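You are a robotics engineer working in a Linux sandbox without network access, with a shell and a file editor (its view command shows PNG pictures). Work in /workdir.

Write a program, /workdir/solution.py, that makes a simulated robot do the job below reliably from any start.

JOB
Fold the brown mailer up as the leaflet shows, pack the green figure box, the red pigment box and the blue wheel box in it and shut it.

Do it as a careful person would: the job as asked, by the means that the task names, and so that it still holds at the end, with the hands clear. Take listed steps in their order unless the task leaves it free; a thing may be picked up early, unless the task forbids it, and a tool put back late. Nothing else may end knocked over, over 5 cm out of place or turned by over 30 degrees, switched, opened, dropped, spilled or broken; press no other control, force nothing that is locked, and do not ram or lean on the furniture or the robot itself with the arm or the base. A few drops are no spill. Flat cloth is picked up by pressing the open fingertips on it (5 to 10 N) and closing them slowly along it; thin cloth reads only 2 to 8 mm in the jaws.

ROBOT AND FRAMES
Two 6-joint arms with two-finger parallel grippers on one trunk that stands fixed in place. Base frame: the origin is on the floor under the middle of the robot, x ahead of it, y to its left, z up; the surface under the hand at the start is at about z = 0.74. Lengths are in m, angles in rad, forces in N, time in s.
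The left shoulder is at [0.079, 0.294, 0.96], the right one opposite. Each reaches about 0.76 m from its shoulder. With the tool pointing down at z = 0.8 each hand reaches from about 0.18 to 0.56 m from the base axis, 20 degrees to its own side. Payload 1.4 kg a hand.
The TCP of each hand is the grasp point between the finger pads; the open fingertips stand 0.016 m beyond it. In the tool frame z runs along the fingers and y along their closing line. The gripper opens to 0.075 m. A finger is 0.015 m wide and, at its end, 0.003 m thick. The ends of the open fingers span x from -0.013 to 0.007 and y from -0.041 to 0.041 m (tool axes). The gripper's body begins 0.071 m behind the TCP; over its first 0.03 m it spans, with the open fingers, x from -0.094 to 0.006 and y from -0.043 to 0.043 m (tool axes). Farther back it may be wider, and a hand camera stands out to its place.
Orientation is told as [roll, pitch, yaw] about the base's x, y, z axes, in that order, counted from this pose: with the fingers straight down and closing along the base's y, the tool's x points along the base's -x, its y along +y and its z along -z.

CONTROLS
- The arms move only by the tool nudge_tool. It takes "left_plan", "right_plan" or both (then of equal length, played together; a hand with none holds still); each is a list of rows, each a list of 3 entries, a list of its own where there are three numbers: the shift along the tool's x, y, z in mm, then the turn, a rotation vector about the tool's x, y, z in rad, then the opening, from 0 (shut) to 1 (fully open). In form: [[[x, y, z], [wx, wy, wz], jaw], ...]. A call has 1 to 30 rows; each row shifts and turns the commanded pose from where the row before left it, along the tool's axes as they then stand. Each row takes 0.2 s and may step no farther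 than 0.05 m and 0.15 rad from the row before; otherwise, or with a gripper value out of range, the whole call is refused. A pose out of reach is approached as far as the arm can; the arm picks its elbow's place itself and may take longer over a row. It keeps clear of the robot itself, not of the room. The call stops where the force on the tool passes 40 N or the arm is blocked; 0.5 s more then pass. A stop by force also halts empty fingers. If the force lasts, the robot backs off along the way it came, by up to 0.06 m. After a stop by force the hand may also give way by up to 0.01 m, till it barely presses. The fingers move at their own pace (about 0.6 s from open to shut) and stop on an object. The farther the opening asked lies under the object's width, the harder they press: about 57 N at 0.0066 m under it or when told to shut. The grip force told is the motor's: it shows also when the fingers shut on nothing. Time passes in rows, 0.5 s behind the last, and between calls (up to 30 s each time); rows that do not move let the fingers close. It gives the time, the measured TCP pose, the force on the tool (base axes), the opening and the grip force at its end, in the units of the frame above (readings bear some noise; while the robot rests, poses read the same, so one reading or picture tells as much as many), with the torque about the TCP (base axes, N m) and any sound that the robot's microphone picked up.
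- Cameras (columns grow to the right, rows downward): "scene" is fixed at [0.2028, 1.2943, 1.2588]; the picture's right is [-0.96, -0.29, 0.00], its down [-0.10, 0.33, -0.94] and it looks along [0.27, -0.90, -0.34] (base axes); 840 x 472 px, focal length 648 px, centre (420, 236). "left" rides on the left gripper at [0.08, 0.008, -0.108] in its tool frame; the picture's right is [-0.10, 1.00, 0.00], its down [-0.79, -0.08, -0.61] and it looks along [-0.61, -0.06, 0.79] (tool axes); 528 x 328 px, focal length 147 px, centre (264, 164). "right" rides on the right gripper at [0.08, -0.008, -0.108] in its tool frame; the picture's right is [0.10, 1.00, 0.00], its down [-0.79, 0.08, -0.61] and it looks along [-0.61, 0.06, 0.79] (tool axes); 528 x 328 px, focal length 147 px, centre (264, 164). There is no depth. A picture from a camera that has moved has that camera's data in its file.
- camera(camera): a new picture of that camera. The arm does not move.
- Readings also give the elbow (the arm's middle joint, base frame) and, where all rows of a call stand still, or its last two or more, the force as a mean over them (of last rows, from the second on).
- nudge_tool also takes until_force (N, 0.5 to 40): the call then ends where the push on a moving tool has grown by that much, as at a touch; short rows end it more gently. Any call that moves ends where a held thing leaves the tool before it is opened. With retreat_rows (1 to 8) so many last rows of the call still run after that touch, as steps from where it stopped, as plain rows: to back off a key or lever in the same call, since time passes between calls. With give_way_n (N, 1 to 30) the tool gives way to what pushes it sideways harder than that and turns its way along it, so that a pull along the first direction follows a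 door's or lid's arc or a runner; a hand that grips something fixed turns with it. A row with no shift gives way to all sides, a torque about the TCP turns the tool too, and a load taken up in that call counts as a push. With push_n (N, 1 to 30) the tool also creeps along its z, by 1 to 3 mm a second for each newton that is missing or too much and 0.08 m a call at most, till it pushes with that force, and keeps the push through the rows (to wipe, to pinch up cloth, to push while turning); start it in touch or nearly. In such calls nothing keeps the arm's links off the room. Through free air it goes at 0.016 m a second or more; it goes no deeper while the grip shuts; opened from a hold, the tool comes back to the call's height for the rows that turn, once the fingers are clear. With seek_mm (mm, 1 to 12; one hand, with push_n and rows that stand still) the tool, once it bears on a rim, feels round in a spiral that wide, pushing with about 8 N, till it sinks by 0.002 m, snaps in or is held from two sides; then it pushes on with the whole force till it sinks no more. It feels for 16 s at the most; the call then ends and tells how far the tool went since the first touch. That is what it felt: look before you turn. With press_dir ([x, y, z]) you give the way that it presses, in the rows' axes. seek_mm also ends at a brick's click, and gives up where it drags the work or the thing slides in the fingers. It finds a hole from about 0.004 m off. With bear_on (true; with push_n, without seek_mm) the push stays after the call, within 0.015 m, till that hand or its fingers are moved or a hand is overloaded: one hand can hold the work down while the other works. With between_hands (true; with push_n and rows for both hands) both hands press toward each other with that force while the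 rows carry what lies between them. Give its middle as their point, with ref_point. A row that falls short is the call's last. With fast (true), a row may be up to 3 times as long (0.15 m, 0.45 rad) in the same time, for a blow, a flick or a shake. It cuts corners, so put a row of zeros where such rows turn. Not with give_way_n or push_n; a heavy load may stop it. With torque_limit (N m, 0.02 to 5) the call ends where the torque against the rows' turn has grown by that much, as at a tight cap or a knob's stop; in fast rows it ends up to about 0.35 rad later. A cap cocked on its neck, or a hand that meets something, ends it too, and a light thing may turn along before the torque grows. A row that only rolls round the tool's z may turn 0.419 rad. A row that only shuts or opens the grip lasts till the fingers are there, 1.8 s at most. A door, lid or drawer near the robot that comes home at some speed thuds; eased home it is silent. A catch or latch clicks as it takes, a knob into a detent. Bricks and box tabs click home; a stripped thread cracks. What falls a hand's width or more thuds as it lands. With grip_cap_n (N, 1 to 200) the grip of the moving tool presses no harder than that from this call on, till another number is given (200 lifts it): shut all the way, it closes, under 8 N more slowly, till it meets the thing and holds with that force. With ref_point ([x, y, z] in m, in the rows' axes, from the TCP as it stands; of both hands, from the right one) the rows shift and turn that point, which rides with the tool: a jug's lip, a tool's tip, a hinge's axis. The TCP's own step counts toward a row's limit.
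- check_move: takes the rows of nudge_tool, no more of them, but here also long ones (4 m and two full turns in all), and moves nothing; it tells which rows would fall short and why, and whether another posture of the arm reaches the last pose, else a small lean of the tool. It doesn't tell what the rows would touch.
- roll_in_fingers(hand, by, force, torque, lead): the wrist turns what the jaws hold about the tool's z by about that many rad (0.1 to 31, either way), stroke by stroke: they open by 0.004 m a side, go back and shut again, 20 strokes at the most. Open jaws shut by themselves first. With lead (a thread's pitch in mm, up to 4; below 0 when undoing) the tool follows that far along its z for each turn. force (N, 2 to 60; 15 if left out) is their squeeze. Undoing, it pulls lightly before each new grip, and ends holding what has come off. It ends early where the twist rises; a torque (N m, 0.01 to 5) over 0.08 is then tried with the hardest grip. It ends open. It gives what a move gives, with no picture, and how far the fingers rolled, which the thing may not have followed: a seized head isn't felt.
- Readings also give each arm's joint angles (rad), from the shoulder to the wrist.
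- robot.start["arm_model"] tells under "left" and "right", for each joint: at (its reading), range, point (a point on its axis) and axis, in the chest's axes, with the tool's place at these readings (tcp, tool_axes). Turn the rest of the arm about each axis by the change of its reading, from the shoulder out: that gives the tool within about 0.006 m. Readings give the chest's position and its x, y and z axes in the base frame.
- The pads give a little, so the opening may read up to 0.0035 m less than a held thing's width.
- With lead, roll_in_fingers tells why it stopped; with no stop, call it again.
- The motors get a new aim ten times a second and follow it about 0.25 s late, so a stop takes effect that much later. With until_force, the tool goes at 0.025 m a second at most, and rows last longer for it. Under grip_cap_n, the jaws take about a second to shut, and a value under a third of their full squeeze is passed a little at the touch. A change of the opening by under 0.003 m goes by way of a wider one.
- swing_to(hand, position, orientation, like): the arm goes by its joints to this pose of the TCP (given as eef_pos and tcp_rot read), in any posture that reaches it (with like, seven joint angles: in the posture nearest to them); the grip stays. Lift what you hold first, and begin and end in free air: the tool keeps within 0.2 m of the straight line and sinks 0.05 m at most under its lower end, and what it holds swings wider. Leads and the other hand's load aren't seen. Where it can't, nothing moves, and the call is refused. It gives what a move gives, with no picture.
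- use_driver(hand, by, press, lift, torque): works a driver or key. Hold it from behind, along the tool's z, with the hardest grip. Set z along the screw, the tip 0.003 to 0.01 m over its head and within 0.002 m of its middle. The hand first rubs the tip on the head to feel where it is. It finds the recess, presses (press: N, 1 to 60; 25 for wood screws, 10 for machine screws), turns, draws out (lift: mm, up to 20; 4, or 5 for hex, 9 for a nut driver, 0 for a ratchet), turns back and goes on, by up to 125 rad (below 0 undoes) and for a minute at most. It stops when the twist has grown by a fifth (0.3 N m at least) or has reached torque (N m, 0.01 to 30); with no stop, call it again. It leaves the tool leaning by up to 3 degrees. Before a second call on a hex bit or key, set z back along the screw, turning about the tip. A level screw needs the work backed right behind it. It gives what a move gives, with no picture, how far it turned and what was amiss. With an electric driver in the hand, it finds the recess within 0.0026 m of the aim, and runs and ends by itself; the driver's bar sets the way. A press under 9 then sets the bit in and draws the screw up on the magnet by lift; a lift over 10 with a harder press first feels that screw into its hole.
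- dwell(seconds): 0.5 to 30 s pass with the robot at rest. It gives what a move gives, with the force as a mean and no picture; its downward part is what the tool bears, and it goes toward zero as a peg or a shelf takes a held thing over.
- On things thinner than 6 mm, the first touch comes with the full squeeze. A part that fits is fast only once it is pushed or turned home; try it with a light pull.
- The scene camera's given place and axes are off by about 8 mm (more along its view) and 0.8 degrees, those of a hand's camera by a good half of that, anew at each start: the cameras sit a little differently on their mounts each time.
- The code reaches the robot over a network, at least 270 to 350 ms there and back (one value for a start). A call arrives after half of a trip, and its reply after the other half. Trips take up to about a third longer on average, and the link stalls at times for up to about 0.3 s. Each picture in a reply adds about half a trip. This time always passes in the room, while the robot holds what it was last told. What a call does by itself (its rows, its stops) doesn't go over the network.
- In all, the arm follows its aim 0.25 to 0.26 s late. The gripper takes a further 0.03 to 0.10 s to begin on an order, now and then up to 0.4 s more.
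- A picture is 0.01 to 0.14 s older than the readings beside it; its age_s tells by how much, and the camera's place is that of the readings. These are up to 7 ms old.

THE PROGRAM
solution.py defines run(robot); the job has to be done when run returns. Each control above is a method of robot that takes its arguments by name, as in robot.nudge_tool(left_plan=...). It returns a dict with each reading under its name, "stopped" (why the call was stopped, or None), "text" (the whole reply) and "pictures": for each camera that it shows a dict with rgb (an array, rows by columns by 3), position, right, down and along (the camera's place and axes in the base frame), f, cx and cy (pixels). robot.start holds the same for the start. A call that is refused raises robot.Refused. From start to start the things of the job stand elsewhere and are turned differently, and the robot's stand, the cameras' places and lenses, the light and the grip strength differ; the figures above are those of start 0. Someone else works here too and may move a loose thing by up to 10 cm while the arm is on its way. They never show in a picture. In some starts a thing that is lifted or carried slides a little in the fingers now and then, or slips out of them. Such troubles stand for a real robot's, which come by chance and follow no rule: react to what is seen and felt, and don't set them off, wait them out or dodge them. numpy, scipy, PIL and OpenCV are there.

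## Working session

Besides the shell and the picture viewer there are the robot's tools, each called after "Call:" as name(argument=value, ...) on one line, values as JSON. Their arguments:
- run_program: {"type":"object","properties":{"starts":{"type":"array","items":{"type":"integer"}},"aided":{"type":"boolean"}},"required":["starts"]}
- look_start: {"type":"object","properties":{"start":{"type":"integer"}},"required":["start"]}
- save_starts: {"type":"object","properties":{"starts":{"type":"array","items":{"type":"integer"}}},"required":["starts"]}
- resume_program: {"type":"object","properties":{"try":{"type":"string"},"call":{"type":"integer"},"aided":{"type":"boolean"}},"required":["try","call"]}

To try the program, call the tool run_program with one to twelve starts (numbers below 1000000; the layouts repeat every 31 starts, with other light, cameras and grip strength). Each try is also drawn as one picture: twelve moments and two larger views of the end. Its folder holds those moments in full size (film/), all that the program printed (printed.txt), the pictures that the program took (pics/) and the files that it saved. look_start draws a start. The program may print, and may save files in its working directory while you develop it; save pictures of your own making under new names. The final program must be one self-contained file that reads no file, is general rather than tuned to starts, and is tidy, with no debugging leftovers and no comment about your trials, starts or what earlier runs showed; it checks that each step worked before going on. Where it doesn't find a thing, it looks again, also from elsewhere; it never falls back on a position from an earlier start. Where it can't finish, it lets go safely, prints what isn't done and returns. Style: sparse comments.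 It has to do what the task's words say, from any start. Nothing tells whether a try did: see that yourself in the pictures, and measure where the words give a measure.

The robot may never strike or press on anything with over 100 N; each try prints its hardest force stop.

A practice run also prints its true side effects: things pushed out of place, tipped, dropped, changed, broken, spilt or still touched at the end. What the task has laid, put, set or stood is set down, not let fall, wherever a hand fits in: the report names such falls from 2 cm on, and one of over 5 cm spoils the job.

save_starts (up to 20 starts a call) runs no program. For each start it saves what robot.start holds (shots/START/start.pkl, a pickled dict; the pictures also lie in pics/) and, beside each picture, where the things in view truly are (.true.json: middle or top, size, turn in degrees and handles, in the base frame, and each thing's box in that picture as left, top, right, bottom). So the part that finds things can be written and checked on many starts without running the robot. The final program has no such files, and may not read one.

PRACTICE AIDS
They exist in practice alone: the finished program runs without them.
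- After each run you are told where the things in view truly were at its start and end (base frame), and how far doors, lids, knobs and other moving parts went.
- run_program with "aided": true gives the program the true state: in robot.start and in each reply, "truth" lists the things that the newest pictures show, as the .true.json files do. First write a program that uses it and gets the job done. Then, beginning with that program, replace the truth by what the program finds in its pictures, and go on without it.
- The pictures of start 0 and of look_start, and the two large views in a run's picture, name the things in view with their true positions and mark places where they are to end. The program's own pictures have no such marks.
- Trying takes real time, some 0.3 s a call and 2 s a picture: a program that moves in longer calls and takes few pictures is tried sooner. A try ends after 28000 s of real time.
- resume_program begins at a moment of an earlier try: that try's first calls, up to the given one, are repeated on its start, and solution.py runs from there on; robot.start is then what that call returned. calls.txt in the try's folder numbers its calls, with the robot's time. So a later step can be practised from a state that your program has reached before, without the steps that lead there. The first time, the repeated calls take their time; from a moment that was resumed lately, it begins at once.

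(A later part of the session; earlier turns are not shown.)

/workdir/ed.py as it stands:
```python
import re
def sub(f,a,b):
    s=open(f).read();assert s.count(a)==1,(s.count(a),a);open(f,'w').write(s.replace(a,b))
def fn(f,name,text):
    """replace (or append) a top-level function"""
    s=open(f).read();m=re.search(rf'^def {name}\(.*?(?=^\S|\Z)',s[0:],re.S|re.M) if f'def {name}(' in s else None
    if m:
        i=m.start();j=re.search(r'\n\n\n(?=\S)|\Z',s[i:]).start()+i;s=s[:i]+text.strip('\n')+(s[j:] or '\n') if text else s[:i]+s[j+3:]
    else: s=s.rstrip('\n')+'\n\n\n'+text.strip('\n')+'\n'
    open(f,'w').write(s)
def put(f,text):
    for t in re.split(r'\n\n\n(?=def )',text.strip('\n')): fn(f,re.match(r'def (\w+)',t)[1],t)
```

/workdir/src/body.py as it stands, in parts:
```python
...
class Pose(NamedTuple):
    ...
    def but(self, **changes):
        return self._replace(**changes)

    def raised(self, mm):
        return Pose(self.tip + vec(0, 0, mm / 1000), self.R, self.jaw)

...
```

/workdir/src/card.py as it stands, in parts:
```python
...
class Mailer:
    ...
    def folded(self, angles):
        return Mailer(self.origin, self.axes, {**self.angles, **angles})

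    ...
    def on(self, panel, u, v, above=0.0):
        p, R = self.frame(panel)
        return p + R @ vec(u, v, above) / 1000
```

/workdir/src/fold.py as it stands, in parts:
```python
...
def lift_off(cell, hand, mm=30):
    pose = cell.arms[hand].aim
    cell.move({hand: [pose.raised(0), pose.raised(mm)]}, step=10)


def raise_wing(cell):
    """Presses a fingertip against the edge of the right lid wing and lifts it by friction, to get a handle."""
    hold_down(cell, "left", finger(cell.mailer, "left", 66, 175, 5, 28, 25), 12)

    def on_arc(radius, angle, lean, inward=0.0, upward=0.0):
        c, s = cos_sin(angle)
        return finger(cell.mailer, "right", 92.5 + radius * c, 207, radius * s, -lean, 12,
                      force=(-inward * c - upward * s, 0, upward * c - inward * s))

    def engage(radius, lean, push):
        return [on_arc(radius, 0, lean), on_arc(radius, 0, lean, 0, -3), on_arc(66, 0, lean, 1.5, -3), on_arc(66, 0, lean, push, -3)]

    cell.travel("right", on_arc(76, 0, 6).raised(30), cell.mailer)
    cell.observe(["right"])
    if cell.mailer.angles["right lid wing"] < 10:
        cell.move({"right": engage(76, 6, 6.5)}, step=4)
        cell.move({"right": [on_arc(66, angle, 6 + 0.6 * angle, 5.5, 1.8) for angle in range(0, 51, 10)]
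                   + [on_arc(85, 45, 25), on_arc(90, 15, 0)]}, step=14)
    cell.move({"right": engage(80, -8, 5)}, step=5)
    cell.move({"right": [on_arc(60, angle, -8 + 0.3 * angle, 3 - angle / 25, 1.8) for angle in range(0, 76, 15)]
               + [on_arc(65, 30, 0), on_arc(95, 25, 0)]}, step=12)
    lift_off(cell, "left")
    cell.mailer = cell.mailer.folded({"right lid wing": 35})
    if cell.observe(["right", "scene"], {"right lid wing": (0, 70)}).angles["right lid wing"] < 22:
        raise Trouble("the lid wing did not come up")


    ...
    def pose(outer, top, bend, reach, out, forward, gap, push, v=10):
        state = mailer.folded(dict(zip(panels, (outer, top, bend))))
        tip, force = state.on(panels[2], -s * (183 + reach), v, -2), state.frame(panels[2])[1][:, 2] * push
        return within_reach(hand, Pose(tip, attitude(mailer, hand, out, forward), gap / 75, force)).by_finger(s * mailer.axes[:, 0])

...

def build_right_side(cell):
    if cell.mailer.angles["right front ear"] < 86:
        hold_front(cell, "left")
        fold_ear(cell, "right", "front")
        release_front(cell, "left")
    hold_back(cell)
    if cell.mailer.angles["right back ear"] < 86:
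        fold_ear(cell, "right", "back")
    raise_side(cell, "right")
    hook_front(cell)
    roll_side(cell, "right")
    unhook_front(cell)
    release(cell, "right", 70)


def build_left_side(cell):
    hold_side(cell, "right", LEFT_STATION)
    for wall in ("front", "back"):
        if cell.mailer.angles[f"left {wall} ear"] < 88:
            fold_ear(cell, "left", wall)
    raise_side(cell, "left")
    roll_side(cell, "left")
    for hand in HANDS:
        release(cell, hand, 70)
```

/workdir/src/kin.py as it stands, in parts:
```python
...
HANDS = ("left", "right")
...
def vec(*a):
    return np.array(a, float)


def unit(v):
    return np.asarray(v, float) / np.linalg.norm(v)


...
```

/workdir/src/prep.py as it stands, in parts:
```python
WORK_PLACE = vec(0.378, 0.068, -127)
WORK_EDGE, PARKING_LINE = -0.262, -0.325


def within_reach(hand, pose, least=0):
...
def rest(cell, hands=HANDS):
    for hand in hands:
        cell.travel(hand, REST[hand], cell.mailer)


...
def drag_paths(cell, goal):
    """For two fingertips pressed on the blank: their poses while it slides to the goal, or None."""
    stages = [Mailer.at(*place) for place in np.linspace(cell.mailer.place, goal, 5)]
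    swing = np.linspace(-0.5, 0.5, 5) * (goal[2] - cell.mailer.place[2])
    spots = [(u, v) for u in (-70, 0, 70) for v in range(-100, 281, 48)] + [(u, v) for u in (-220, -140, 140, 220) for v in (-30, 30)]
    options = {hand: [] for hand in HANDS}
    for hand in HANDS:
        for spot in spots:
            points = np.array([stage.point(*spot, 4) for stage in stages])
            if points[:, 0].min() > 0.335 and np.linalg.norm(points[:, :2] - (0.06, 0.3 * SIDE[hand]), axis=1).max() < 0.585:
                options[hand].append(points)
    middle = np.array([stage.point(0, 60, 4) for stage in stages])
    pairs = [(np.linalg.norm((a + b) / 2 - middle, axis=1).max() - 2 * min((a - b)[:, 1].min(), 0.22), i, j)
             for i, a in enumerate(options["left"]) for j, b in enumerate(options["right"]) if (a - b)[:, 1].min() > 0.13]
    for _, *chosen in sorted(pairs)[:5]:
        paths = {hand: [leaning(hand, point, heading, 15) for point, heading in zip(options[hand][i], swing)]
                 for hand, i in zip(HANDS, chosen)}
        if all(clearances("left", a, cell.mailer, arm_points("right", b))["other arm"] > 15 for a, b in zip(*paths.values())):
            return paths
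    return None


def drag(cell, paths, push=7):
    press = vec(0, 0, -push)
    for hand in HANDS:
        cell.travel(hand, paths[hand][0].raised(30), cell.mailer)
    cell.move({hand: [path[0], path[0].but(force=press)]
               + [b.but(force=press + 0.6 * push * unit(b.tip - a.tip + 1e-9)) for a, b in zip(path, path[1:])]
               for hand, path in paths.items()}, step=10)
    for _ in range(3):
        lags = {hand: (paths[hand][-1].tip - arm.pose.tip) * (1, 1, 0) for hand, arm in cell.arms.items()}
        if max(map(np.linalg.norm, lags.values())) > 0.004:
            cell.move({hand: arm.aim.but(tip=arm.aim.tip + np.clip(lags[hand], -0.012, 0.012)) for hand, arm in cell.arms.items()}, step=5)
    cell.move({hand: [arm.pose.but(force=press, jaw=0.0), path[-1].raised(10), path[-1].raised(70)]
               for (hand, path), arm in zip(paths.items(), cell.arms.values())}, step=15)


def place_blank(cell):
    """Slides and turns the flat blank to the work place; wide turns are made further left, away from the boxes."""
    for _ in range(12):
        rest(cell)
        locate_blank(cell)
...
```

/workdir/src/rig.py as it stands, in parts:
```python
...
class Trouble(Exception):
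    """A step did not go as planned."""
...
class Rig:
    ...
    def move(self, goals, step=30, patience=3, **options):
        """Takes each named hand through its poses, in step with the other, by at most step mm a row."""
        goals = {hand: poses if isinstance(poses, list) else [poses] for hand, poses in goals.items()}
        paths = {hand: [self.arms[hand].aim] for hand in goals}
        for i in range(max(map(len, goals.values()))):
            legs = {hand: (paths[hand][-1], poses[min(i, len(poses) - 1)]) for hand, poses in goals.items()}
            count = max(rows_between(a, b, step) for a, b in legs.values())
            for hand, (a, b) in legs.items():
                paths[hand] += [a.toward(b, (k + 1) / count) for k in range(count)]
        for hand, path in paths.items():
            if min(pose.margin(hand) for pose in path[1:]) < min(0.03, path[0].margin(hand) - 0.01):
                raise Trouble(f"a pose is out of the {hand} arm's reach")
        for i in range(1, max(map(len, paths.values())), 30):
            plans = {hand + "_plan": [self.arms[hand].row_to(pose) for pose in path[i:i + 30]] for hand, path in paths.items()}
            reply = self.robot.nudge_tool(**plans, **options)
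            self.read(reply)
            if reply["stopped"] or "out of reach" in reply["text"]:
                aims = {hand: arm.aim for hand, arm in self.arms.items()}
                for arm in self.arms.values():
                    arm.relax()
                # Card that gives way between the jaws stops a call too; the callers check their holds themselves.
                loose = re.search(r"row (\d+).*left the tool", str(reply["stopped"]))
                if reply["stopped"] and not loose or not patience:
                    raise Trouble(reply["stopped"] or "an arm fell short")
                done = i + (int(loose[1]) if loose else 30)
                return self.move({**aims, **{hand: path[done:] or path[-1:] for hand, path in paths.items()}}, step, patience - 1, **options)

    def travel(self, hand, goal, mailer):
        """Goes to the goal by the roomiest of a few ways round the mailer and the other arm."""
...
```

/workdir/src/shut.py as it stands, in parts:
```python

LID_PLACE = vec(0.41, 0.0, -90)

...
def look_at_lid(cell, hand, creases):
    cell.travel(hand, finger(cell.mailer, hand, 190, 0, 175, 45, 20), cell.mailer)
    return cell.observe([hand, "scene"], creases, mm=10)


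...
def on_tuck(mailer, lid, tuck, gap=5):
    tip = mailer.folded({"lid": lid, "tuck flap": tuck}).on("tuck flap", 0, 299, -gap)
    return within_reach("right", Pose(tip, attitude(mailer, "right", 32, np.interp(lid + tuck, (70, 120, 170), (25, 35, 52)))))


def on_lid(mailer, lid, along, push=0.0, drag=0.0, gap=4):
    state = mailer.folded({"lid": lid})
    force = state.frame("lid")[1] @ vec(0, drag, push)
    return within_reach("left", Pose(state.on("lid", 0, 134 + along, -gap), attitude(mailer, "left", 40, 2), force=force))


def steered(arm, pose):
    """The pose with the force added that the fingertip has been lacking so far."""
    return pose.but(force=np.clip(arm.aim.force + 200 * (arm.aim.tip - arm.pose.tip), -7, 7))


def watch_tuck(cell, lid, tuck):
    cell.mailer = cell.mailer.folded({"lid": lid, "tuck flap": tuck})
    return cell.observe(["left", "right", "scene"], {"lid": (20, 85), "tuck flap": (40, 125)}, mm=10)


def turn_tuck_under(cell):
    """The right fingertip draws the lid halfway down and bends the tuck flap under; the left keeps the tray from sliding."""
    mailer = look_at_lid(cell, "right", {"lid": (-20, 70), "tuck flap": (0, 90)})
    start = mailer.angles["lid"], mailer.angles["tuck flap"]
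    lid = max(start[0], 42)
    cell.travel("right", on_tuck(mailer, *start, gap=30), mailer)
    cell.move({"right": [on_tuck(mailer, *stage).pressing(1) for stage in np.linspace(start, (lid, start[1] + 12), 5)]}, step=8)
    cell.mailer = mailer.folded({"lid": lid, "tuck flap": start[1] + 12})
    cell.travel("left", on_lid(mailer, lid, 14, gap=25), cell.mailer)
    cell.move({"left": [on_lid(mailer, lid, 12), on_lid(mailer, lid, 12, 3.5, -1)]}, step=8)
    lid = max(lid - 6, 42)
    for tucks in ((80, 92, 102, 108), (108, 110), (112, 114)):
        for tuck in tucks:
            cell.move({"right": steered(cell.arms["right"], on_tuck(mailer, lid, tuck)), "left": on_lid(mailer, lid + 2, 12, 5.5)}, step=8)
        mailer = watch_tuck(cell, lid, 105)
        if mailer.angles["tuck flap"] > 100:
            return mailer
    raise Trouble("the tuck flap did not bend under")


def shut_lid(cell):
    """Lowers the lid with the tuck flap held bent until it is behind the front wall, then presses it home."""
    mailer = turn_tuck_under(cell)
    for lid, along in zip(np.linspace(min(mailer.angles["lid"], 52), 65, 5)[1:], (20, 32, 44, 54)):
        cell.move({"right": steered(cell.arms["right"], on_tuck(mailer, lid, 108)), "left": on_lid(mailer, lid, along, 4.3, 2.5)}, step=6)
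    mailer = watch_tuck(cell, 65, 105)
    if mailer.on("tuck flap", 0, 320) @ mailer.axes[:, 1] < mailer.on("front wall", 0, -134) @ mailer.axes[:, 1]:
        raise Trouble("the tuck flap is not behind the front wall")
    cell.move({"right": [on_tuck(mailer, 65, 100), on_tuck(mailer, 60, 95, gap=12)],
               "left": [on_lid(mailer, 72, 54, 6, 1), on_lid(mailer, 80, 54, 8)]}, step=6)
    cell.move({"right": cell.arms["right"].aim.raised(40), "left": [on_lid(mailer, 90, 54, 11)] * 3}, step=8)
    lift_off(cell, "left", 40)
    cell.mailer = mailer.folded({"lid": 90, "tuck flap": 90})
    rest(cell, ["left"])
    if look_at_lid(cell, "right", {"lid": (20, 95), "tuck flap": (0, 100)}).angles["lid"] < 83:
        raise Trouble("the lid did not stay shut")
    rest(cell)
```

```bash
cd /workdir && python - <<'E'
from ed import *
sub('src/rig.py','''                if reply["stopped"] and not loose or not patience:
                    raise Trouble(reply["stopped"] or "an arm fell short")
                done = i + (int(loose[1]) if loose else 30)
                return self.move({**aims, **{hand: path[done:] or path[-1:] for hand, path in paths.items()}}, step, patience - 1, **options)
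''','''                if reply["stopped"] and not (loose and patience):
                    raise Trouble(reply["stopped"])
                if patience:
                    done = i + (int(loose[1]) if loose else 30)
                    left = {hand: path[done:] or path[-1:] for hand, path in paths.items()}
                    return self.move({**aims, **left}, step, patience - 1, **options)
                if any(np.linalg.norm(arm.pose.tip - aims[hand].tip) > 0.02 for hand, arm in self.arms.items()):
                    raise Trouble("an arm fell short")
''')
put('src/prep.py','''
def drag(cell, paths, push=7):
    """Slides the blank along under two fingertips, and stops early if one of them digs in."""
    press = vec(0, 0, -push)
    for hand in HANDS:
        cell.travel(hand, paths[hand][0].raised(30), cell.mailer)
    cell.move({hand: [path[0], path[0].but(force=press)] for hand, path in paths.items()}, step=10)
    for i in range(1, DRAG_STAGES):
        cell.move({hand: path[i].but(force=press + 0.6 * push * unit(path[i].tip - path[i - 1].tip + 1e-9))
                   for hand, path in paths.items()}, step=10)
        if strained(cell):
            break
    for _ in range(3):
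        lags = {hand: (paths[hand][i].tip - arm.pose.tip) * (1, 1, 0) for hand, arm in cell.arms.items()}
        if max(map(np.linalg.norm, lags.values())) > 0.004 and not strained(cell):
            cell.move({hand: arm.aim.but(tip=arm.aim.tip + np.clip(lags[hand], -0.012, 0.012)) for hand, arm in cell.arms.items()}, step=5)
    cell.move({hand: [cell.arms[hand].pose.but(force=press, jaw=0.0), path[i].raised(10), path[i].raised(70)]
               for hand, path in paths.items()}, step=15)
''')
sub('src/prep.py','def drag(cell, paths','''def strained(cell):
    return any(np.linalg.norm(arm.felt) > 22 for arm in cell.arms.values())


def drag(cell, paths''')
sub('src/prep.py','np.linspace(cell.mailer.place, goal, 5)]\n    swing = np.linspace(-0.5, 0.5, 5)','np.linspace(cell.mailer.place, goal, DRAG_STAGES)]\n    swing = np.linspace(-0.5, 0.5, DRAG_STAGES)')
sub('src/prep.py','-0.262, -0.325\n','-0.262, -0.325\nDRAG_STAGES = 7\n')
sub('src/shut.py','LID_PLACE = vec(0.41, 0.0, -90)','LID_PLACE = vec(0.424, 0.0, -90)')
sub('src/shut.py','''    mailer = look_at_lid(cell, "right", {"lid": (-20, 70), "tuck flap": (0, 90)})
    start''','''    mailer = cell.mailer
    start''')
fn('src/shut.py','shut_lid','''
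def tuck_in(cell):
    """Lowers the lid with the tuck flap held bent until it is behind the front wall."""
    mailer = turn_tuck_under(cell)
    for lid, along in zip(np.linspace(min(mailer.angles["lid"], 52), 65, 5)[1:], (20, 32, 44, 54)):
        cell.move({"right": steered(cell.arms["right"], on_tuck(mailer, lid, 108)), "left": on_lid(mailer, lid, along, 4.3, 2.5)}, step=6)
    mailer = watch_tuck(cell, 65, 105)
    if mailer.on("tuck flap", 0, 320) @ mailer.axes[:, 1] < mailer.on("front wall", 0, -134) @ mailer.axes[:, 1]:
        raise Trouble("the tuck flap is not behind the front wall")
    cell.move({"right": [on_tuck(mailer, 65, 100), on_tuck(mailer, 60, 95, gap=12)],
               "left": [on_lid(mailer, 72, 54, 6, 1), on_lid(mailer, 80, 54, 8)]}, step=6)


def shut_lid(cell):
    lid = look_at_lid(cell, "right", {"lid": (-20, 92), "tuck flap": (0, 95)}).angles["lid"]
    if lid < 72:
        tuck_in(cell)
    else:
        cell.travel("left", on_lid(cell.mailer, lid, 54, gap=25), cell.mailer)
    cell.move({"right": cell.arms["right"].aim.raised(40), "left": [on_lid(cell.mailer, 90, 54, 11)] * 3}, step=8)
    lift_off(cell, "left", 40)
    cell.mailer = cell.mailer.folded({"lid": 90, "tuck flap": 90, "left lid wing": 90, "right lid wing": 90})
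    for hand in HANDS:
        angles = look_at_lid(cell, hand, {"lid": (20, 95), "tuck flap": (0, 100), hand + " lid wing": (0, 95)}).angles
        rest(cell, [hand])
        if angles["lid"] < 83 or min(angles["tuck flap"], angles[hand + " lid wing"]) < 45:
            raise Trouble("the lid is not shut with its flaps inside")
''')
sub('src/fold.py','''def build_right_side(cell):
''','''def build_right_side(cell):
    if "right inner wall" in cell.locked:
        return
''')
sub('src/fold.py','''def build_left_side(cell):
''','''def build_left_side(cell):
    if "left inner wall" in cell.locked:
        return
''')
E
cat pl.py | head -30; python pl.py "[('',(0,0,0),8,10),('',(10,-10,-3),8,10),('',(-15,5,2),8,10)]"
```

```text
import os;os.environ["OMP_NUM_THREADS"]="1"
exec(open('fake.py').read())
from multiprocessing import Pool
import io,contextlib
def one(a):
    o=io.StringIO()
    with contextlib.redirect_stdout(o):
        exec(a[0],globals());print(a[0],end=' ');play(*a[1:])
    return o.getvalue()
print(''.join(Pool(2).map(one,eval(sys.argv[1]))))multiprocessing.pool.RemoteTraceback: 
"""
Traceback (most recent call last):
  File "/workdir/pl.py", line 8, in one
    exec(a[0],globals());print(a[0],end=' ');play(*a[1:])
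                                             ~~~~^^^^^^^^
  File "<string>", line 34, in play
  File "/workdir/src/fold.py", line 354, in build_right_side
    roll_side(cell, "right")
    ~~~~~~~~~^^^^^^^^^^^^^^^
  File "/workdir/src/fold.py", line 240, in roll_side
    seat_tabs(cell, hand, stroke[-1], shut.raised(lift).but(jaw=0.0))
    ~~~~~~~~~^^^^^^^^^^^^^^^^^^^^^^^^^^^^^^^^^^^^^^^^^^^^^^^^^^^^^^^^
  File "/workdir/src/fold.py", line 268, in seat_tabs
    with suppress(cell.robot.Refused):
                  ^^^^^^^^^^
AttributeError: 'Fake' object has no attribute 'robot'
"""

The above exception was the direct cause of the following exception:

Traceback (most recent call last):
  File "/workdir/pl.py", line 10, in <module>
    print(''.join(Pool(2).map(one,eval(sys.argv[1]))))
                  ~~~~~~~~~~~^^^^^^^^^^^^^^^^^^^^^^^
AttributeError: 'Fake' object has no attribute 'robot'
```

```bash
cd /workdir && cat fake.py
```

```text
exec(open('/workdir/lib.py').read())
class Fake(Cell):
    def __init__(s,M,err=(0,0,0)):
        s.mailer=M;s.arms={h:Arm(h) for h in HANDS};s.locked=set();s.holds={};s.packed=[];s.rec={};s.step=0;s.err=vec(*err)/(1e3,1e3,1);s.support=1;s.dirty=0
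        for h,a in s.arms.items(): a.aim=REST[h];a.anchored=True;a.felt=vec(0,0,10);a.q=a.aim.joints(h);a.gap=0
    clicks=property(lambda s:1,lambda s,v:None)
    def anchor(s,h): pass
    def observe(s,cams,creases=(),options=(),**k):
        if options: s.mailer=options[1];s.dirty=1
        elif s.dirty: s.mailer=Mailer.at(*(s.mailer.place+s.err),s.mailer.angles);s.dirty=0
        s.mailer=s.mailer.folded({k:np.clip(s.mailer.angles[k],*creases[k]) for k in creases});return s.mailer
    def move(s,goals,step=30,**k):
        f=sys._getframe(1);tr=f.f_code.co_name=='travel';names=[]
        while f.f_code.co_name!='play': names.append(f.f_code.co_name);f=f.f_back
        goals={h:p if isinstance(p,list) else [p] for h,p in goals.items()};r=s.rec.setdefault((s.step,names[max(-2,-len(names))]),{})
        def low(k,v): r[k]=min(r.get(k,(999,'')),(v,names[1 if tr else 0][:9]+'~'*tr))
        for i in range(max(map(len,goals.values()))):
            legs={h:(s.arms[h].aim,p[min(i,len(p)-1)]) for h,p in goals.items()};n=max(rows_between(a,b,30) for a,b in legs.values())
            for k in range(n):
                for h,(a,b) in legs.items(): A=s.arms[h];A.aim=a.toward(b,(k+1)/n);A.q=A.aim.joints(h)
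                for h in goals:
                    p=s.arms[h].aim;P,R=arm_points(h,p);d=clearances(h,p,s.mailer,arm_points(OTHER[h],s.arms[OTHER[h]].aim))
                    low('m',min(p.margin(h),commanded(h,p).margin(h)+.03)*100);low('wall',(P[:,1]-R).min()*1e3+410);low('arm',d['other arm']);low('trunk',clearances(h,commanded(h,p),s.mailer)['trunk'])
                    low('tub',(np.maximum.reduce([.44-P[:,0],.53-P[:,1],P[:,2]-.85])-R).min()*1e3)
                    if tr: low('card',min([v for n,v in d.items() if n in PANELS]+[99]))
LIM=dict(m=6,wall=5,arm=5,trunk=25,tub=5,card=5)
def lies_in_tray(*a): return True
def say(*a): pass
def check_hold(*a): pass
def play(err=(0,0,0),first=3,last=10,show=True,place=None):
    c=Fake(Mailer.at(*(WORK_PLACE+vec(*err)/(1e3,1e3,1)*.7)),err)
    for i in range(3,last):
        c.step=i;c.dirty|=i>5
        STEPS[i][1](c)
    bad=[f"{i}.{n[:10]} "+' '.join(f'{k}{v:.0f}({w})' for k,(v,w) in r.items() if v<LIM[k]) for (i,n),r in c.rec.items() if i>=first and any(v<LIM[k] for k,(v,w) in r.items())]
    if show: print(err,*bad,sep='\n  ')
    return c
```

```bash
cd /workdir && sed -i 's/^    clicks=property/    class robot: Refused=KeyError\n    clicks=property/' fake.py && python pl.py "[('',(0,0,0),8,10),('',(10,-10,-3),8,10),('',(-15,5,2),8,10)]"
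```

```text
 (0, 0, 0)
 (10, -10, -3)
 (-15, 5, 2)
```

```bash
cd /workdir && cp -r src bak/src_119 && ./x 'chain(c,0,10,tries=3)'
```

```text
(no output)
```

Call:
run_program(starts=[116,117,118,119,120,121], aided=true)

```text
start 116: the program ran to its end; ended at 1124 s after 485 calls; force stops 0; side effects: none; picture: runs/119_start116/film.png
truly, at the start (base frame, m): brown mailer middle [0.464, 0.271, 0.741], turned -92.0 degrees; green figure box middle [0.59, -0.211, 0.748], turned 144.0 degrees; brown mailer inside top [0.468, 0.271, 0.743], turned -92.0 degrees; red pigment box middle [0.468, -0.083, 0.748], turned -7.0 degrees; blue wheel box middle [0.719, -0.093, 0.748], turned -29.0 degrees; brown mailer front wall middle [0.366, 0.275, 0.741], turned to 0.0 degrees (shut 90.0, open 0.0); brown mailer right front ear middle [0.362, 0.147, 0.741], turned to -0.0 degrees (shut 90.0, open 0.0); brown mailer right outer wall middle [0.459, 0.131, 0.741], turned to 0.0 degrees (shut 90.0, open 0.0); brown mailer right wall top middle [0.457, 0.091, 0.741], turned to 0.0 degrees (shut 90.0, open 0.0); brown mailer left front ear middle [0.372, 0.402, 0.741], turned to -0.0 degrees (shut 90.0, open 0.0); brown mailer right inner wall middle [0.456, 0.052, 0.741], turned to 0.0 degrees (shut 90.0, open 0.0); brown mailer left outer wall middle [0.469, 0.411, 0.741], turned to 0.0 degrees (shut 90.0, open 0.0); brown mailer back wall middle [0.562, 0.268, 0.741], turned to -0.0 degrees (shut 90.0, open 0.0); brown mailer right back ear middle [0.556, 0.14, 0.741], turned to 0.0 degrees (shut 90.0, open 0.0); brown mailer left wall top middle [0.47, 0.451, 0.741], turned to 0.0 degrees (shut 90.0, open 0.0); brown mailer left back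 ear middle [0.565, 0.395, 0.741], turned to 0.0 degrees (shut 90.0, open 0.0)
truly, at the end (base frame, m): brown mailer right wall top middle [0.404, -0.111, 0.815], turned to 84.9 degrees (shut 90.0, open 0.0); brown mailer right front ear middle [0.366, -0.11, 0.779], turned to 89.8 degrees (shut 90.0, open 0.0); brown mailer right outer wall middle [0.404, -0.114, 0.778], turned to 89.6 degrees (shut 90.0, open 0.0); brown mailer right inner wall middle [0.404, -0.107, 0.779], turned to 94.5 degrees (shut 90.0, open 0.0); brown mailer left wall top middle [0.409, 0.09, 0.815], turned to 84.2 degrees (shut 90.0, open 0.0); brown mailer left front ear middle [0.372, 0.09, 0.779], turned to 89.7 degrees (shut 90.0, open 0.0); brown mailer lid middle [0.407, -0.011, 0.812], turned to 91.2 degrees (shut 90.0, open 0.0); brown mailer left outer wall middle [0.409, 0.093, 0.778], turned to 89.6 degrees (shut 90.0, open 0.0); brown mailer left lid wing middle [0.41, 0.082, 0.785], turned to 89.2 degrees (shut 90.0, open 0.0); brown mailer left inner wall middle [0.409, 0.086, 0.779], turned to 95.2 degrees (shut 90.0, open 0.0); brown mailer front wall middle [0.341, -0.009, 0.778], turned to 83.9 degrees (shut 90.0, open 0.0); brown mailer tuck flap middle [0.348, -0.009, 0.777], turned to 88.4 degrees (shut 90.0, open 0.0)
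truly, parts that move: brown mailer front wall turns from 90 (shut) to 0 (open) degrees: 0 at the start, 0 to 89.6 on the way, 83.9 at the end; brown mailer right front ear turns from 90 (shut) to 0 (open) degrees: -0 at the start, -0 to 170 on the way, 89.8 at the end; brown mailer right outer wall turns from 90 (shut) to 0 (open) degrees: 0 at the start, -0.1 to 90.1 on the way, 89.6 at the end; brown mailer right wall top turns from 90 (shut) to 0 (open) degrees: 0 at the start, -0.3 to 86.9 on the way, 84.9 at the end; brown mailer left front ear turns from 90 (shut) to 0 (open) degrees: -0 at the start, -0.1 to 169.7 on the way, 89.7 at the end; brown mailer right inner wall turns from 90 (shut) to 0 (open) degrees: 0 at the start, 0 to 110.5 on the way, 94.5 at the end; brown mailer left outer wall turns from 90 (shut) to 0 (open) degrees: 0 at the start, 0 to 90.3 on the way, 89.6 at the end; brown mailer back wall turns from 90 (shut) to 0 (open) degrees: -0 at the start, -0.1 to 147.4 on the way, 91 at the end

start 117: the program ran to its end; ended at 1132 s after 465 calls; force stops 0; side effects: none; picture: runs/119_start117/film.png
truly, at the start (base frame, m): brown mailer middle [0.441, 0.189, 0.741], turned -103.0 degrees; green figure box middle [0.339, -0.196, 0.748], turned -14.0 degrees; brown mailer inside top [0.445, 0.188, 0.743], turned -103.0 degrees; red pigment box middle [0.528, -0.259, 0.748], turned -118.0 degrees; blue wheel box middle [0.561, -0.109, 0.748], turned 110.0 degrees; brown mailer front wall middle [0.345, 0.21, 0.741], turned to 0.0 degrees (shut 90.0, open 0.0); brown mailer right front ear middle [0.319, 0.085, 0.741], turned to -0.0 degrees (shut 90.0, open 0.0); brown mailer right outer wall middle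 [0.411, 0.052, 0.741], turned to 0.0 degrees (shut 90.0, open 0.0); brown mailer left front ear middle [0.374, 0.334, 0.741], turned to -0.0 degrees (shut 90.0, open 0.0); brown mailer right wall top middle [0.402, 0.013, 0.741], turned to 0.0 degrees (shut 90.0, open 0.0); brown mailer back wall middle [0.537, 0.168, 0.741], turned to -0.0 degrees (shut 90.0, open 0.0); brown mailer left outer wall middle [0.471, 0.326, 0.741], turned to 0.0 degrees (shut 90.0, open 0.0); brown mailer right back ear middle [0.508, 0.043, 0.741], turned to 0.0 degrees (shut 90.0, open 0.0); brown mailer right inner wall middle [0.393, -0.025, 0.741], turned to 0.0 degrees (shut 90.0, open 0.0); brown mailer left wall top middle [0.48, 0.365, 0.741], turned to 0.0 degrees (shut 90.0, open 0.0); brown mailer left back ear middle [0.563, 0.293, 0.741], turned to 0.0 degrees (shut 90.0, open 0.0)
truly, at the end (base frame, m): brown mailer right wall top middle [0.421, -0.099, 0.815], turned to 88.8 degrees (shut 90.0, open 0.0); brown mailer right front ear middle [0.384, -0.099, 0.779], turned to 89.6 degrees (shut 90.0, open 0.0); brown mailer right outer wall middle [0.421, -0.102, 0.778], turned to 89.6 degrees (shut 90.0, open 0.0); brown mailer right inner wall middle [0.421, -0.095, 0.779], turned to 90.6 degrees (shut 90.0, open 0.0); brown mailer left wall top middle [0.423, 0.101, 0.815], turned to 88.2 degrees (shut 90.0, open 0.0); brown mailer lid middle [0.422, 0.001, 0.812], turned to 91.2 degrees (shut 90.0, open 0.0); brown mailer left front ear middle [0.385, 0.101, 0.779], turned to 89.6 degrees (shut 90.0, open 0.0); brown mailer left outer wall middle [0.423, 0.105, 0.778], turned to 89.6 degrees (shut 90.0, open 0.0); brown mailer left lid wing middle [0.424, 0.093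, 0.785], turned to 89.2 degrees (shut 90.0, open 0.0); brown mailer left inner wall middle [0.423, 0.097, 0.779], turned to 91.2 degrees (shut 90.0, open 0.0); brown mailer front wall middle [0.357, 0.001, 0.778], turned to 84.2 degrees (shut 90.0, open 0.0); brown mailer tuck flap middle [0.363, 0.001, 0.777], turned to 88.4 degrees (shut 90.0, open 0.0)
truly, parts that move: brown mailer front wall turns from 90 (shut) to 0 (open) degrees: 0 at the start, 0 to 92.2 on the way, 84.2 at the end; brown mailer right front ear turns from 90 (shut) to 0 (open) degrees: -0 at the start, -0 to 164.3 on the way, 89.6 at the end; brown mailer right outer wall turns from 90 (shut) to 0 (open) degrees: 0 at the start, 0 to 90.3 on the way, 89.6 at the end; brown mailer left front ear turns from 90 (shut) to 0 (open) degrees: -0 at the start, -0 to 165.3 on the way, 89.6 at the end; brown mailer right wall top turns from 90 (shut) to 0 (open) degrees: 0 at the start, 0 to 90.9 on the way, 88.8 at the end; brown mailer back wall turns from 90 (shut) to 0 (open) degrees: -0 at the start, -0 to 147.2 on the way, 91 at the end; brown mailer left outer wall turns from 90 (shut) to 0 (open) degrees: 0 at the start, 0 to 90.3 on the way, 89.6 at the end; brown mailer right back ear turns from 90 (shut) to 0 (open) degrees: 0 at the start, -25.6 to 164.1 on the way, 89.6 at the end

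start 118: the program ran to its end; ended at 1117 s after 474 calls; force stops 0; side effects: none; picture: runs/119_start118/film.png
truly, at the start (base frame, m): brown mailer middle [0.322, 0.229, 0.741], turned -81.0 degrees; green figure box middle [0.294, -0.288, 0.748], turned -105.0 degrees; brown mailer inside top [0.326, 0.229, 0.743], turned -81.0 degrees; red pigment box middle [0.38, -0.129, 0.748], turned -90.0 degrees; blue wheel box middle [0.543, -0.213, 0.748], turned 150.0 degrees; brown mailer right inner wall middle [0.356, 0.012, 0.741], turned to 0.0 degrees (shut 90.0, open 0.0); brown mailer right wall top middle [0.35, 0.051, 0.741], turned to 0.0 degrees (shut 90.0, open 0.0); brown mailer front wall middle [0.226, 0.214, 0.741], turned to 0.0 degrees (shut 90.0, open 0.0); brown mailer right front ear middle [0.247, 0.088, 0.741], turned to -0.0 degrees (shut 90.0, open 0.0); brown mailer right outer wall middle [0.344, 0.09, 0.741], turned to 0.0 degrees (shut 90.0, open 0.0); brown mailer back wall middle [0.419, 0.244, 0.741], turned to -0.0 degrees (shut 90.0, open 0.0); brown mailer right back ear middle [0.438, 0.118, 0.741], turned to 0.0 degrees (shut 90.0, open 0.0); brown mailer left front ear middle [0.207, 0.34, 0.741], turned to -0.0 degrees (shut 90.0, open 0.0); brown mailer left outer wall middle [0.301, 0.367, 0.741], turned to 0.0 degrees (shut 90.0, open 0.0); brown mailer left back ear middle [0.398, 0.37, 0.741], turned to 0.0 degrees (shut 90.0, open 0.0); brown mailer right lid wing middle [0.533, 0.141, 0.741], turned to 0.0 degrees (shut 90.0, open 0.0)
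truly, at the end (base frame, m): brown mailer right wall top middle [0.423, -0.097, 0.815], turned to 78.8 degrees (shut 90.0, open 0.0); brown mailer right front ear middle [0.385, -0.096, 0.78], turned to 89.5 degrees (shut 90.0, open 0.0); brown mailer right outer wall middle [0.423, -0.1, 0.778], turned to 89.7 degrees (shut 90.0, open 0.0); brown mailer right inner wall middle [0.423, -0.093, 0.78], turned to 100.5 degrees (shut 90.0, open 0.0); brown mailer left wall top middle [0.428, 0.103, 0.815], turned to 82.4 degrees (shut 90.0, open 0.0); brown mailer lid middle [0.426, 0.003, 0.812], turned to 91.2 degrees (shut 90.0, open 0.0); brown mailer left front ear middle [0.39, 0.104, 0.78], turned to 89.9 degrees (shut 90.0, open 0.0); brown mailer left outer wall middle [0.428, 0.107, 0.778], turned to 89.7 degrees (shut 90.0, open 0.0); brown mailer left lid wing middle [0.429, 0.096, 0.785], turned to 89.2 degrees (shut 90.0, open 0.0); brown mailer left inner wall middle [0.428, 0.1, 0.779], turned to 97.0 degrees (shut 90.0, open 0.0); brown mailer front wall middle [0.36, 0.005, 0.778], turned to 83.6 degrees (shut 90.0, open 0.0); brown mailer tuck flap middle [0.367, 0.005, 0.777], turned to 88.4 degrees (shut 90.0, open 0.0)
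truly, parts that move: brown mailer right inner wall turns from 90 (shut) to 0 (open) degrees: 0 at the start, -0.1 to 106 on the way, 100.5 at the end; brown mailer right wall top turns from 90 (shut) to 0 (open) degrees: 0 at the start, 0 to 80.5 on the way, 78.8 at the end; brown mailer front wall turns from 90 (shut) to 0 (open) degrees: 0 at the start, 0 to 89.2 on the way, 83.6 at the end; brown mailer right front ear turns from 90 (shut) to 0 (open) degrees: -0 at the start, -0 to 169 on the way, 89.5 at the end; brown mailer right outer wall turns from 90 (shut) to 0 (open) degrees: 0 at the start, 0 to 90.2 on the way, 89.7 at the end; brown mailer back wall turns from 90 (shut) to 0 (open) degrees: -0 at the start, -0.1 to 148.5 on the way, 91 at the end; brown mailer right back ear turns from 90 (shut) to 0 (open) degrees: 0 at the start, -29.1 to 167.5 on the way, 89.6 at the end; brown mailer left front ear turns from 90 (shut) to 0 (open) degrees: -0 at the start, -0 to 167 on the way, 89.9 at the end

start 119: the program ran to its end; ended at 1046 s after 437 calls; force stops 0; side effects: none; picture: runs/119_start119/film.png
truly, at the start (base frame, m): brown mailer middle [0.42, 0.134, 0.741], turned -91.0 degrees; green figure box middle [0.544, -0.091, 0.748], turned -75.0 degrees; brown mailer inside top [0.424, 0.134, 0.743], turned -91.0 degrees; red pigment box middle [0.266, -0.082, 0.748], turned -80.0 degrees; blue wheel box middle [0.561, -0.29, 0.748], turned -114.0 degrees; brown mailer front wall middle [0.322, 0.135, 0.741], turned to 0.0 degrees (shut 90.0, open 0.0); brown mailer right front ear middle [0.322, 0.007, 0.741], turned to -0.0 degrees (shut 90.0, open 0.0); brown mailer left front ear middle [0.325, 0.263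, 0.741], turned to -0.0 degrees (shut 90.0, open 0.0); brown mailer right outer wall middle [0.418, -0.006, 0.741], turned to 0.0 degrees (shut 90.0, open 0.0); brown mailer right inner wall middle [0.417, -0.085, 0.741], turned to 0.0 degrees (shut 90.0, open 0.0); brown mailer left outer wall middle [0.422, 0.274, 0.741], turned to 0.0 degrees (shut 90.0, open 0.0); brown mailer right wall top middle [0.418, -0.046, 0.741], turned to 0.0 degrees (shut 90.0, open 0.0); brown mailer back wall middle [0.518, 0.133, 0.741], turned to -0.0 degrees (shut 90.0, open 0.0); brown mailer left wall top middle [0.422, 0.314, 0.741], turned to 0.0 degrees (shut 90.0, open 0.0); brown mailer right back ear middle [0.515, 0.005, 0.741], turned to 0.0 degrees (shut 90.0, open 0.0); brown mailer left back ear middle [0.518, 0.26, 0.741], turned to 0.0 degrees (shut 90.0, open 0.0)
truly, at the end (base frame, m): brown mailer right wall top middle [0.424, -0.095, 0.815], turned to 87.3 degrees (shut 90.0, open 0.0); brown mailer right front ear middle [0.387, -0.095, 0.779], turned to 89.6 degrees (shut 90.0, open 0.0); brown mailer right outer wall middle [0.424, -0.098, 0.778], turned to 89.6 degrees (shut 90.0, open 0.0); brown mailer right inner wall middle [0.424, -0.091, 0.779], turned to 92.2 degrees (shut 90.0, open 0.0); brown mailer left wall top middle [0.423, 0.106, 0.815], turned to 86.3 degrees (shut 90.0, open 0.0); brown mailer lid middle [0.424, 0.005, 0.812], turned to 91.2 degrees (shut 90.0, open 0.0); brown mailer left front ear middle [0.386, 0.105, 0.779], turned to 89.6 degrees (shut 90.0, open 0.0); brown mailer left outer wall middle [0.423, 0.109, 0.778], turned to 89.6 degrees (shut 90.0, open 0.0); brown mailer left lid wing middle [0.425, 0.098, 0.785],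 turned to 89.2 degrees (shut 90.0, open 0.0); brown mailer left inner wall middle [0.423, 0.102, 0.779], turned to 93.1 degrees (shut 90.0, open 0.0); brown mailer front wall middle [0.359, 0.005, 0.778], turned to 84.1 degrees (shut 90.0, open 0.0); brown mailer tuck flap middle [0.365, 0.005, 0.777], turned to 88.4 degrees (shut 90.0, open 0.0)
truly, parts that move: brown mailer front wall turns from 90 (shut) to 0 (open) degrees: 0 at the start, 0 to 88.6 on the way, 84.1 at the end; brown mailer right front ear turns from 90 (shut) to 0 (open) degrees: -0 at the start, -0 to 167.6 on the way, 89.6 at the end; brown mailer left front ear turns from 90 (shut) to 0 (open) degrees: -0 at the start, -0 to 167.2 on the way, 89.6 at the end; brown mailer right outer wall turns from 90 (shut) to 0 (open) degrees: 0 at the start, 0 to 90.2 on the way, 89.6 at the end; brown mailer right inner wall turns from 90 (shut) to 0 (open) degrees: 0 at the start, 0 to 105 on the way, 92.2 at the end; brown mailer left outer wall turns from 90 (shut) to 0 (open) degrees: 0 at the start, 0 to 90.3 on the way, 89.6 at the end; brown mailer right wall top turns from 90 (shut) to 0 (open) degrees: 0 at the start, 0 to 88.6 on the way, 87.3 at the end; brown mailer back wall turns from 90 (shut) to 0 (open) degrees: -0 at the start, -0.1 to 147.2 on the way, 91 at the end

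start 120: the program ran to its end; ended at 1425 s after 641 calls; force stops 0; side effects: none; picture: runs/119_start120/film.png
truly, at the start (base frame, m): brown mailer middle [0.486, 0.202, 0.741], turned 28.0 degrees; green figure box middle [0.233, -0.131, 0.748], turned -81.0 degrees; brown mailer inside top [0.484, 0.205, 0.743], turned 28.0 degrees; red pigment box middle [0.399, -0.123, 0.748], turned -113.0 degrees; blue wheel box middle [0.503, -0.235, 0.748], turned 105.0 degrees; brown mailer left wall top middle [0.327, 0.116, 0.741], turned to 0.0 degrees (shut 90.0, open 0.0); brown mailer left inner wall middle [0.293, 0.098, 0.741], turned to 0.0 degrees (shut 90.0, open 0.0); brown mailer left back ear middle [0.327, 0.226, 0.741], turned to 0.0 degrees (shut 90.0, open 0.0); brown mailer left outer wall middle [0.362, 0.135, 0.741], turned to 0.0 degrees (shut 90.0, open 0.0); brown mailer left lid wing middle [0.288, 0.316, 0.741], turned to 0.0 degrees (shut 90.0, open 0.0); brown mailer left front ear middle [0.419, 0.056, 0.741], turned to -0.0 degrees (shut 90.0, open 0.0); brown mailer back wall middle [0.439, 0.288, 0.741], turned to -0.0 degrees (shut 90.0, open 0.0); brown mailer lid middle [0.393, 0.373, 0.741], turned to -0.0 degrees (shut 90.0, open 0.0); brown mailer front wall middle [0.532, 0.116, 0.741], turned to 0.0 degrees (shut 90.0, open 0.0); brown mailer tuck flap middle [0.349, 0.454, 0.741], turned to -0.0 degrees (shut 90.0, open 0.0); brown mailer right back ear middle [0.552, 0.348, 0.741], turned to 0.0 degrees (shut 90.0, open 0.0)
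truly, at the end (base frame, m): brown mailer right wall top middle [0.414, -0.103, 0.815], turned to 84.8 degrees (shut 90.0, open 0.0); brown mailer right front ear middle [0.376, -0.106, 0.779], turned to 89.7 degrees (shut 90.0, open 0.0); brown mailer right outer wall middle [0.414, -0.107, 0.778], turned to 89.6 degrees (shut 90.0, open 0.0); brown mailer right inner wall middle [0.413, -0.1, 0.779], turned to 94.6 degrees (shut 90.0, open 0.0); brown mailer left wall top middle [0.4, 0.096, 0.815], turned to 84.5 degrees (shut 90.0, open 0.0); brown mailer lid middle [0.407, -0.003, 0.812], turned to 91.2 degrees (shut 90.0, open 0.0); brown mailer left outer wall middle [0.4, 0.1, 0.778], turned to 89.6 degrees (shut 90.0, open 0.0); brown mailer left front ear middle [0.362, 0.094, 0.779], turned to 89.7 degrees (shut 90.0, open 0.0); brown mailer left lid wing middle [0.402, 0.089, 0.785], turned to 89.2 degrees (shut 90.0, open 0.0); brown mailer left inner wall middle [0.4, 0.093, 0.779], turned to 94.9 degrees (shut 90.0, open 0.0); brown mailer front wall middle [0.341, -0.008, 0.778], turned to 83.9 degrees (shut 90.0, open 0.0); brown mailer tuck flap middle [0.348, -0.008, 0.777], turned to 88.4 degrees (shut 90.0, open 0.0)
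truly, parts that move: brown mailer left wall top turns from 90 (shut) to 0 (open) degrees: 0 at the start, -0.2 to 88 on the way, 84.5 at the end; brown mailer left inner wall turns from 90 (shut) to 0 (open) degrees: 0 at the start, 0 to 109.5 on the way, 94.9 at the end; brown mailer left back ear turns from 90 (shut) to 0 (open) degrees: 0 at the start, -11.7 to 120.4 on the way, 89.6 at the end; brown mailer left outer wall turns from 90 (shut) to 0 (open) degrees: 0 at the start, 0 to 90.3 on the way, 89.6 at the end; brown mailer left lid wing turns from 90 (shut) to 0 (open) degrees: 0 at the start, 0 to 155.4 on the way, 89.2 at the end; brown mailer left front ear turns from 90 (shut) to 0 (open) degrees: -0 at the start, -0 to 164.8 on the way, 89.7 at the end; brown mailer back wall turns from 90 (shut) to 0 (open) degrees: -0 at the start, -0.1 to 147.9 on the way, 91 at the end; brown mailer lid turns from 90 (shut) to 0 (open) degrees: -0 at the start, -58.8 to 91.2 on the way, 91.2 at the end

start 121: the program ran to its end; ended at 1143 s after 473 calls; force stops 0; side effects: none; picture: runs/119_start121/film.png
truly, at the start (base frame, m): brown mailer middle [0.4, 0.178, 0.741], turned -61.0 degrees; green figure box middle [0.32, -0.234, 0.748], turned 179.0 degrees; brown mailer inside top [0.404, 0.18, 0.743], turned -61.0 degrees; red pigment box middle [0.436, -0.231, 0.748], turned 76.0 degrees; blue wheel box middle [0.588, -0.236, 0.748], turned 88.0 degrees; brown mailer front wall middle [0.314, 0.131, 0.741], turned to 0.0 degrees (shut 90.0, open 0.0); brown mailer right front ear middle [0.376, 0.019, 0.741], turned to -0.0 degrees (shut 90.0, open 0.0); brown mailer right outer wall middle [0.467, 0.055, 0.741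], turned to 0.0 degrees (shut 90.0, open 0.0); brown mailer left front ear middle [0.254, 0.244, 0.741], turned to -0.0 degrees (shut 90.0, open 0.0); brown mailer right wall top middle [0.486, 0.02, 0.741], turned to 0.0 degrees (shut 90.0, open 0.0); brown mailer right inner wall middle [0.505, -0.015, 0.741], turned to 0.0 degrees (shut 90.0, open 0.0); brown mailer left outer wall middle [0.333, 0.301, 0.741], turned to 0.0 degrees (shut 90.0, open 0.0); brown mailer back wall middle [0.486, 0.225, 0.741], turned to -0.0 degrees (shut 90.0, open 0.0); brown mailer right back ear middle [0.546, 0.112, 0.741], turned to 0.0 degrees (shut 90.0, open 0.0); brown mailer left wall top middle [0.314, 0.336, 0.741], turned to 0.0 degrees (shut 90.0, open 0.0); brown mailer left back ear middle [0.424, 0.336, 0.741], turned to 0.0 degrees (shut 90.0, open 0.0)
truly, at the end (base frame, m): brown mailer right wall top middle [0.433, -0.097, 0.815], turned to 88.8 degrees (shut 90.0, open 0.0); brown mailer right front ear middle [0.396, -0.097, 0.779], turned to 89.6 degrees (shut 90.0, open 0.0); brown mailer right outer wall middle [0.433, -0.1, 0.778], turned to 89.6 degrees (shut 90.0, open 0.0); brown mailer right inner wall middle [0.433, -0.093, 0.779], turned to 90.7 degrees (shut 90.0, open 0.0); brown mailer left wall top middle [0.43, 0.103, 0.815], turned to 88.1 degrees (shut 90.0, open 0.0); brown mailer lid middle [0.432, 0.003, 0.812], turned to 91.2 degrees (shut 90.0, open 0.0); brown mailer left front ear middle [0.393, 0.103, 0.779], turned to 89.6 degrees (shut 90.0, open 0.0); brown mailer front wall middle [0.367, 0.002, 0.778], turned to 84.2 degrees (shut 90.0, open 0.0); brown mailer tuck flap middle [0.373, 0.002, 0.777], turned to 88.4 degrees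 (shut 90.0, open 0.0); brown mailer left outer wall middle [0.43, 0.107, 0.778], turned to 89.6 degrees (shut 90.0, open 0.0); brown mailer left lid wing middle [0.432, 0.096, 0.785], turned to 89.2 degrees (shut 90.0, open 0.0); brown mailer left inner wall middle [0.43, 0.1, 0.779], turned to 91.3 degrees (shut 90.0, open 0.0)
truly, parts that move: brown mailer front wall turns from 90 (shut) to 0 (open) degrees: 0 at the start, -0.6 to 89.5 on the way, 84.2 at the end; brown mailer right front ear turns from 90 (shut) to 0 (open) degrees: -0 at the start, -0 to 169.3 on the way, 89.6 at the end; brown mailer right outer wall turns from 90 (shut) to 0 (open) degrees: 0 at the start, 0 to 90.3 on the way, 89.6 at the end; brown mailer left front ear turns from 90 (shut) to 0 (open) degrees: -0 at the start, -0 to 167.5 on the way, 89.6 at the end; brown mailer right wall top turns from 90 (shut) to 0 (open) degrees: 0 at the start, 0 to 90.4 on the way, 88.8 at the end; brown mailer right inner wall turns from 90 (shut) to 0 (open) degrees: 0 at the start, 0 to 105.9 on the way, 90.7 at the end; brown mailer left outer wall turns from 90 (shut) to 0 (open) degrees: 0 at the start, 0 to 90.1 on the way, 89.6 at the end; brown mailer back wall turns from 90 (shut) to 0 (open) degrees: -0 at the start, -0 to 147 on the way, 91 at the end
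```

```bash
cd /workdir; ./sm | grep -vE '^[0-4] |left the tool'
```

```text
# runs/119_start116
 TXT heard: click, click
 TXT left hand out of reach, approached as far as the arm can: row 3 (row 3: the arm would meet the other arm; short by 0.004 m and 0.017 rad)
5 444,34,-92 fw:84 bw:84 lbe:72 rfe:90 rbe:90 rlw:5 row:90 rwt:87 riw:93
 TXT heard: click, click
6 443,0,-92 lfe:90 lbe:90 low:90 lwt:86 liw:94
7 417,-27,-113
8 425,-14,-94 l:4 tf:50 llw:88 rlw:88
9 407,-11,-91 bw:91 l:91 tf:88
# runs/119_start117
 TXT stopped in row 9 (right hand): the arm was blocked; the commanded pose is now the measured one
 TXT stopped in row 9 (right hand): the arm was blocked; the commanded pose is now the measured one
 TXT heard: click, click
5 458,72,-83 fw:84 bw:84 lbe:73 rfe:90 rbe:90 rlw:3 row:90 rwt:90 riw:89
 TXT heard: click, click
6 442,14,-89 lfe:90 lbe:90 low:90 lwt:90 liw:90
 TXT heard: thud
7 419,-14,-110
8 426,0,-90 l:4 tf:50 llw:88 rlw:88
9 422,1,-90 bw:91 l:91 tf:88
# runs/119_start118
 TXT heard: click, click
5 453,67,-89 fw:84 bw:84 lbe:72 rfe:90 rbe:90 rlw:5 row:90 rwt:80 riw:99
 TXT heard: click, click
6 449,16,-90 lfe:90 lbe:90 low:90 lwt:84 liw:96
7 425,-15,-110
8 427,3,-91 l:4 tf:49 llw:88 rlw:88
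9 426,3,-91 bw:91 l:91 tf:88
# runs/119_start119
 TXT heard: click, click
5 450,74,-89 fw:84 bw:85 lbe:71 rfe:90 rbe:90 rlw:4 row:90 rwt:88 riw:91
 TXT heard: click, click
6 442,19,-89 lfe:90 lbe:90 low:90 lwt:88 liw:92
7 418,-10,-110
8 426,5,-90 l:4 tf:50 llw:88 rlw:88
9 424,5,-90 bw:91 l:91 tf:88
# runs/119_start120
TROUBLE 261 the mailer would not slide into place
t 385,69,-123
 TXT heard: click, click
5 475,59,-84 fw:84 bw:84 lbe:71 rfe:90 rbe:90 rlw:6 row:90 rwt:86 riw:93
 TXT heard: click, click
6 451,14,-90 lfe:90 lbe:90 low:90 lwt:86 liw:94
7 421,-13,-111
8 430,-1,-91 l:4 tf:50 llw:88 rlw:88
9 407,-3,-86 bw:91 l:91 tf:88
# runs/119_start121
 TXT heard: click, click
5 453,76,-87 fw:84 bw:84 lbe:71 rfe:90 rbe:90 rlw:4 row:90 rwt:90 riw:89
 TXT heard: click, click
6 446,23,-88 lfe:90 lbe:90 low:90 lwt:89 liw:90
7 424,-10,-110
8 432,3,-89 l:4 tf:49 llw:88 rlw:88
9 432,3,-89 bw:91 l:91 tf:88
```

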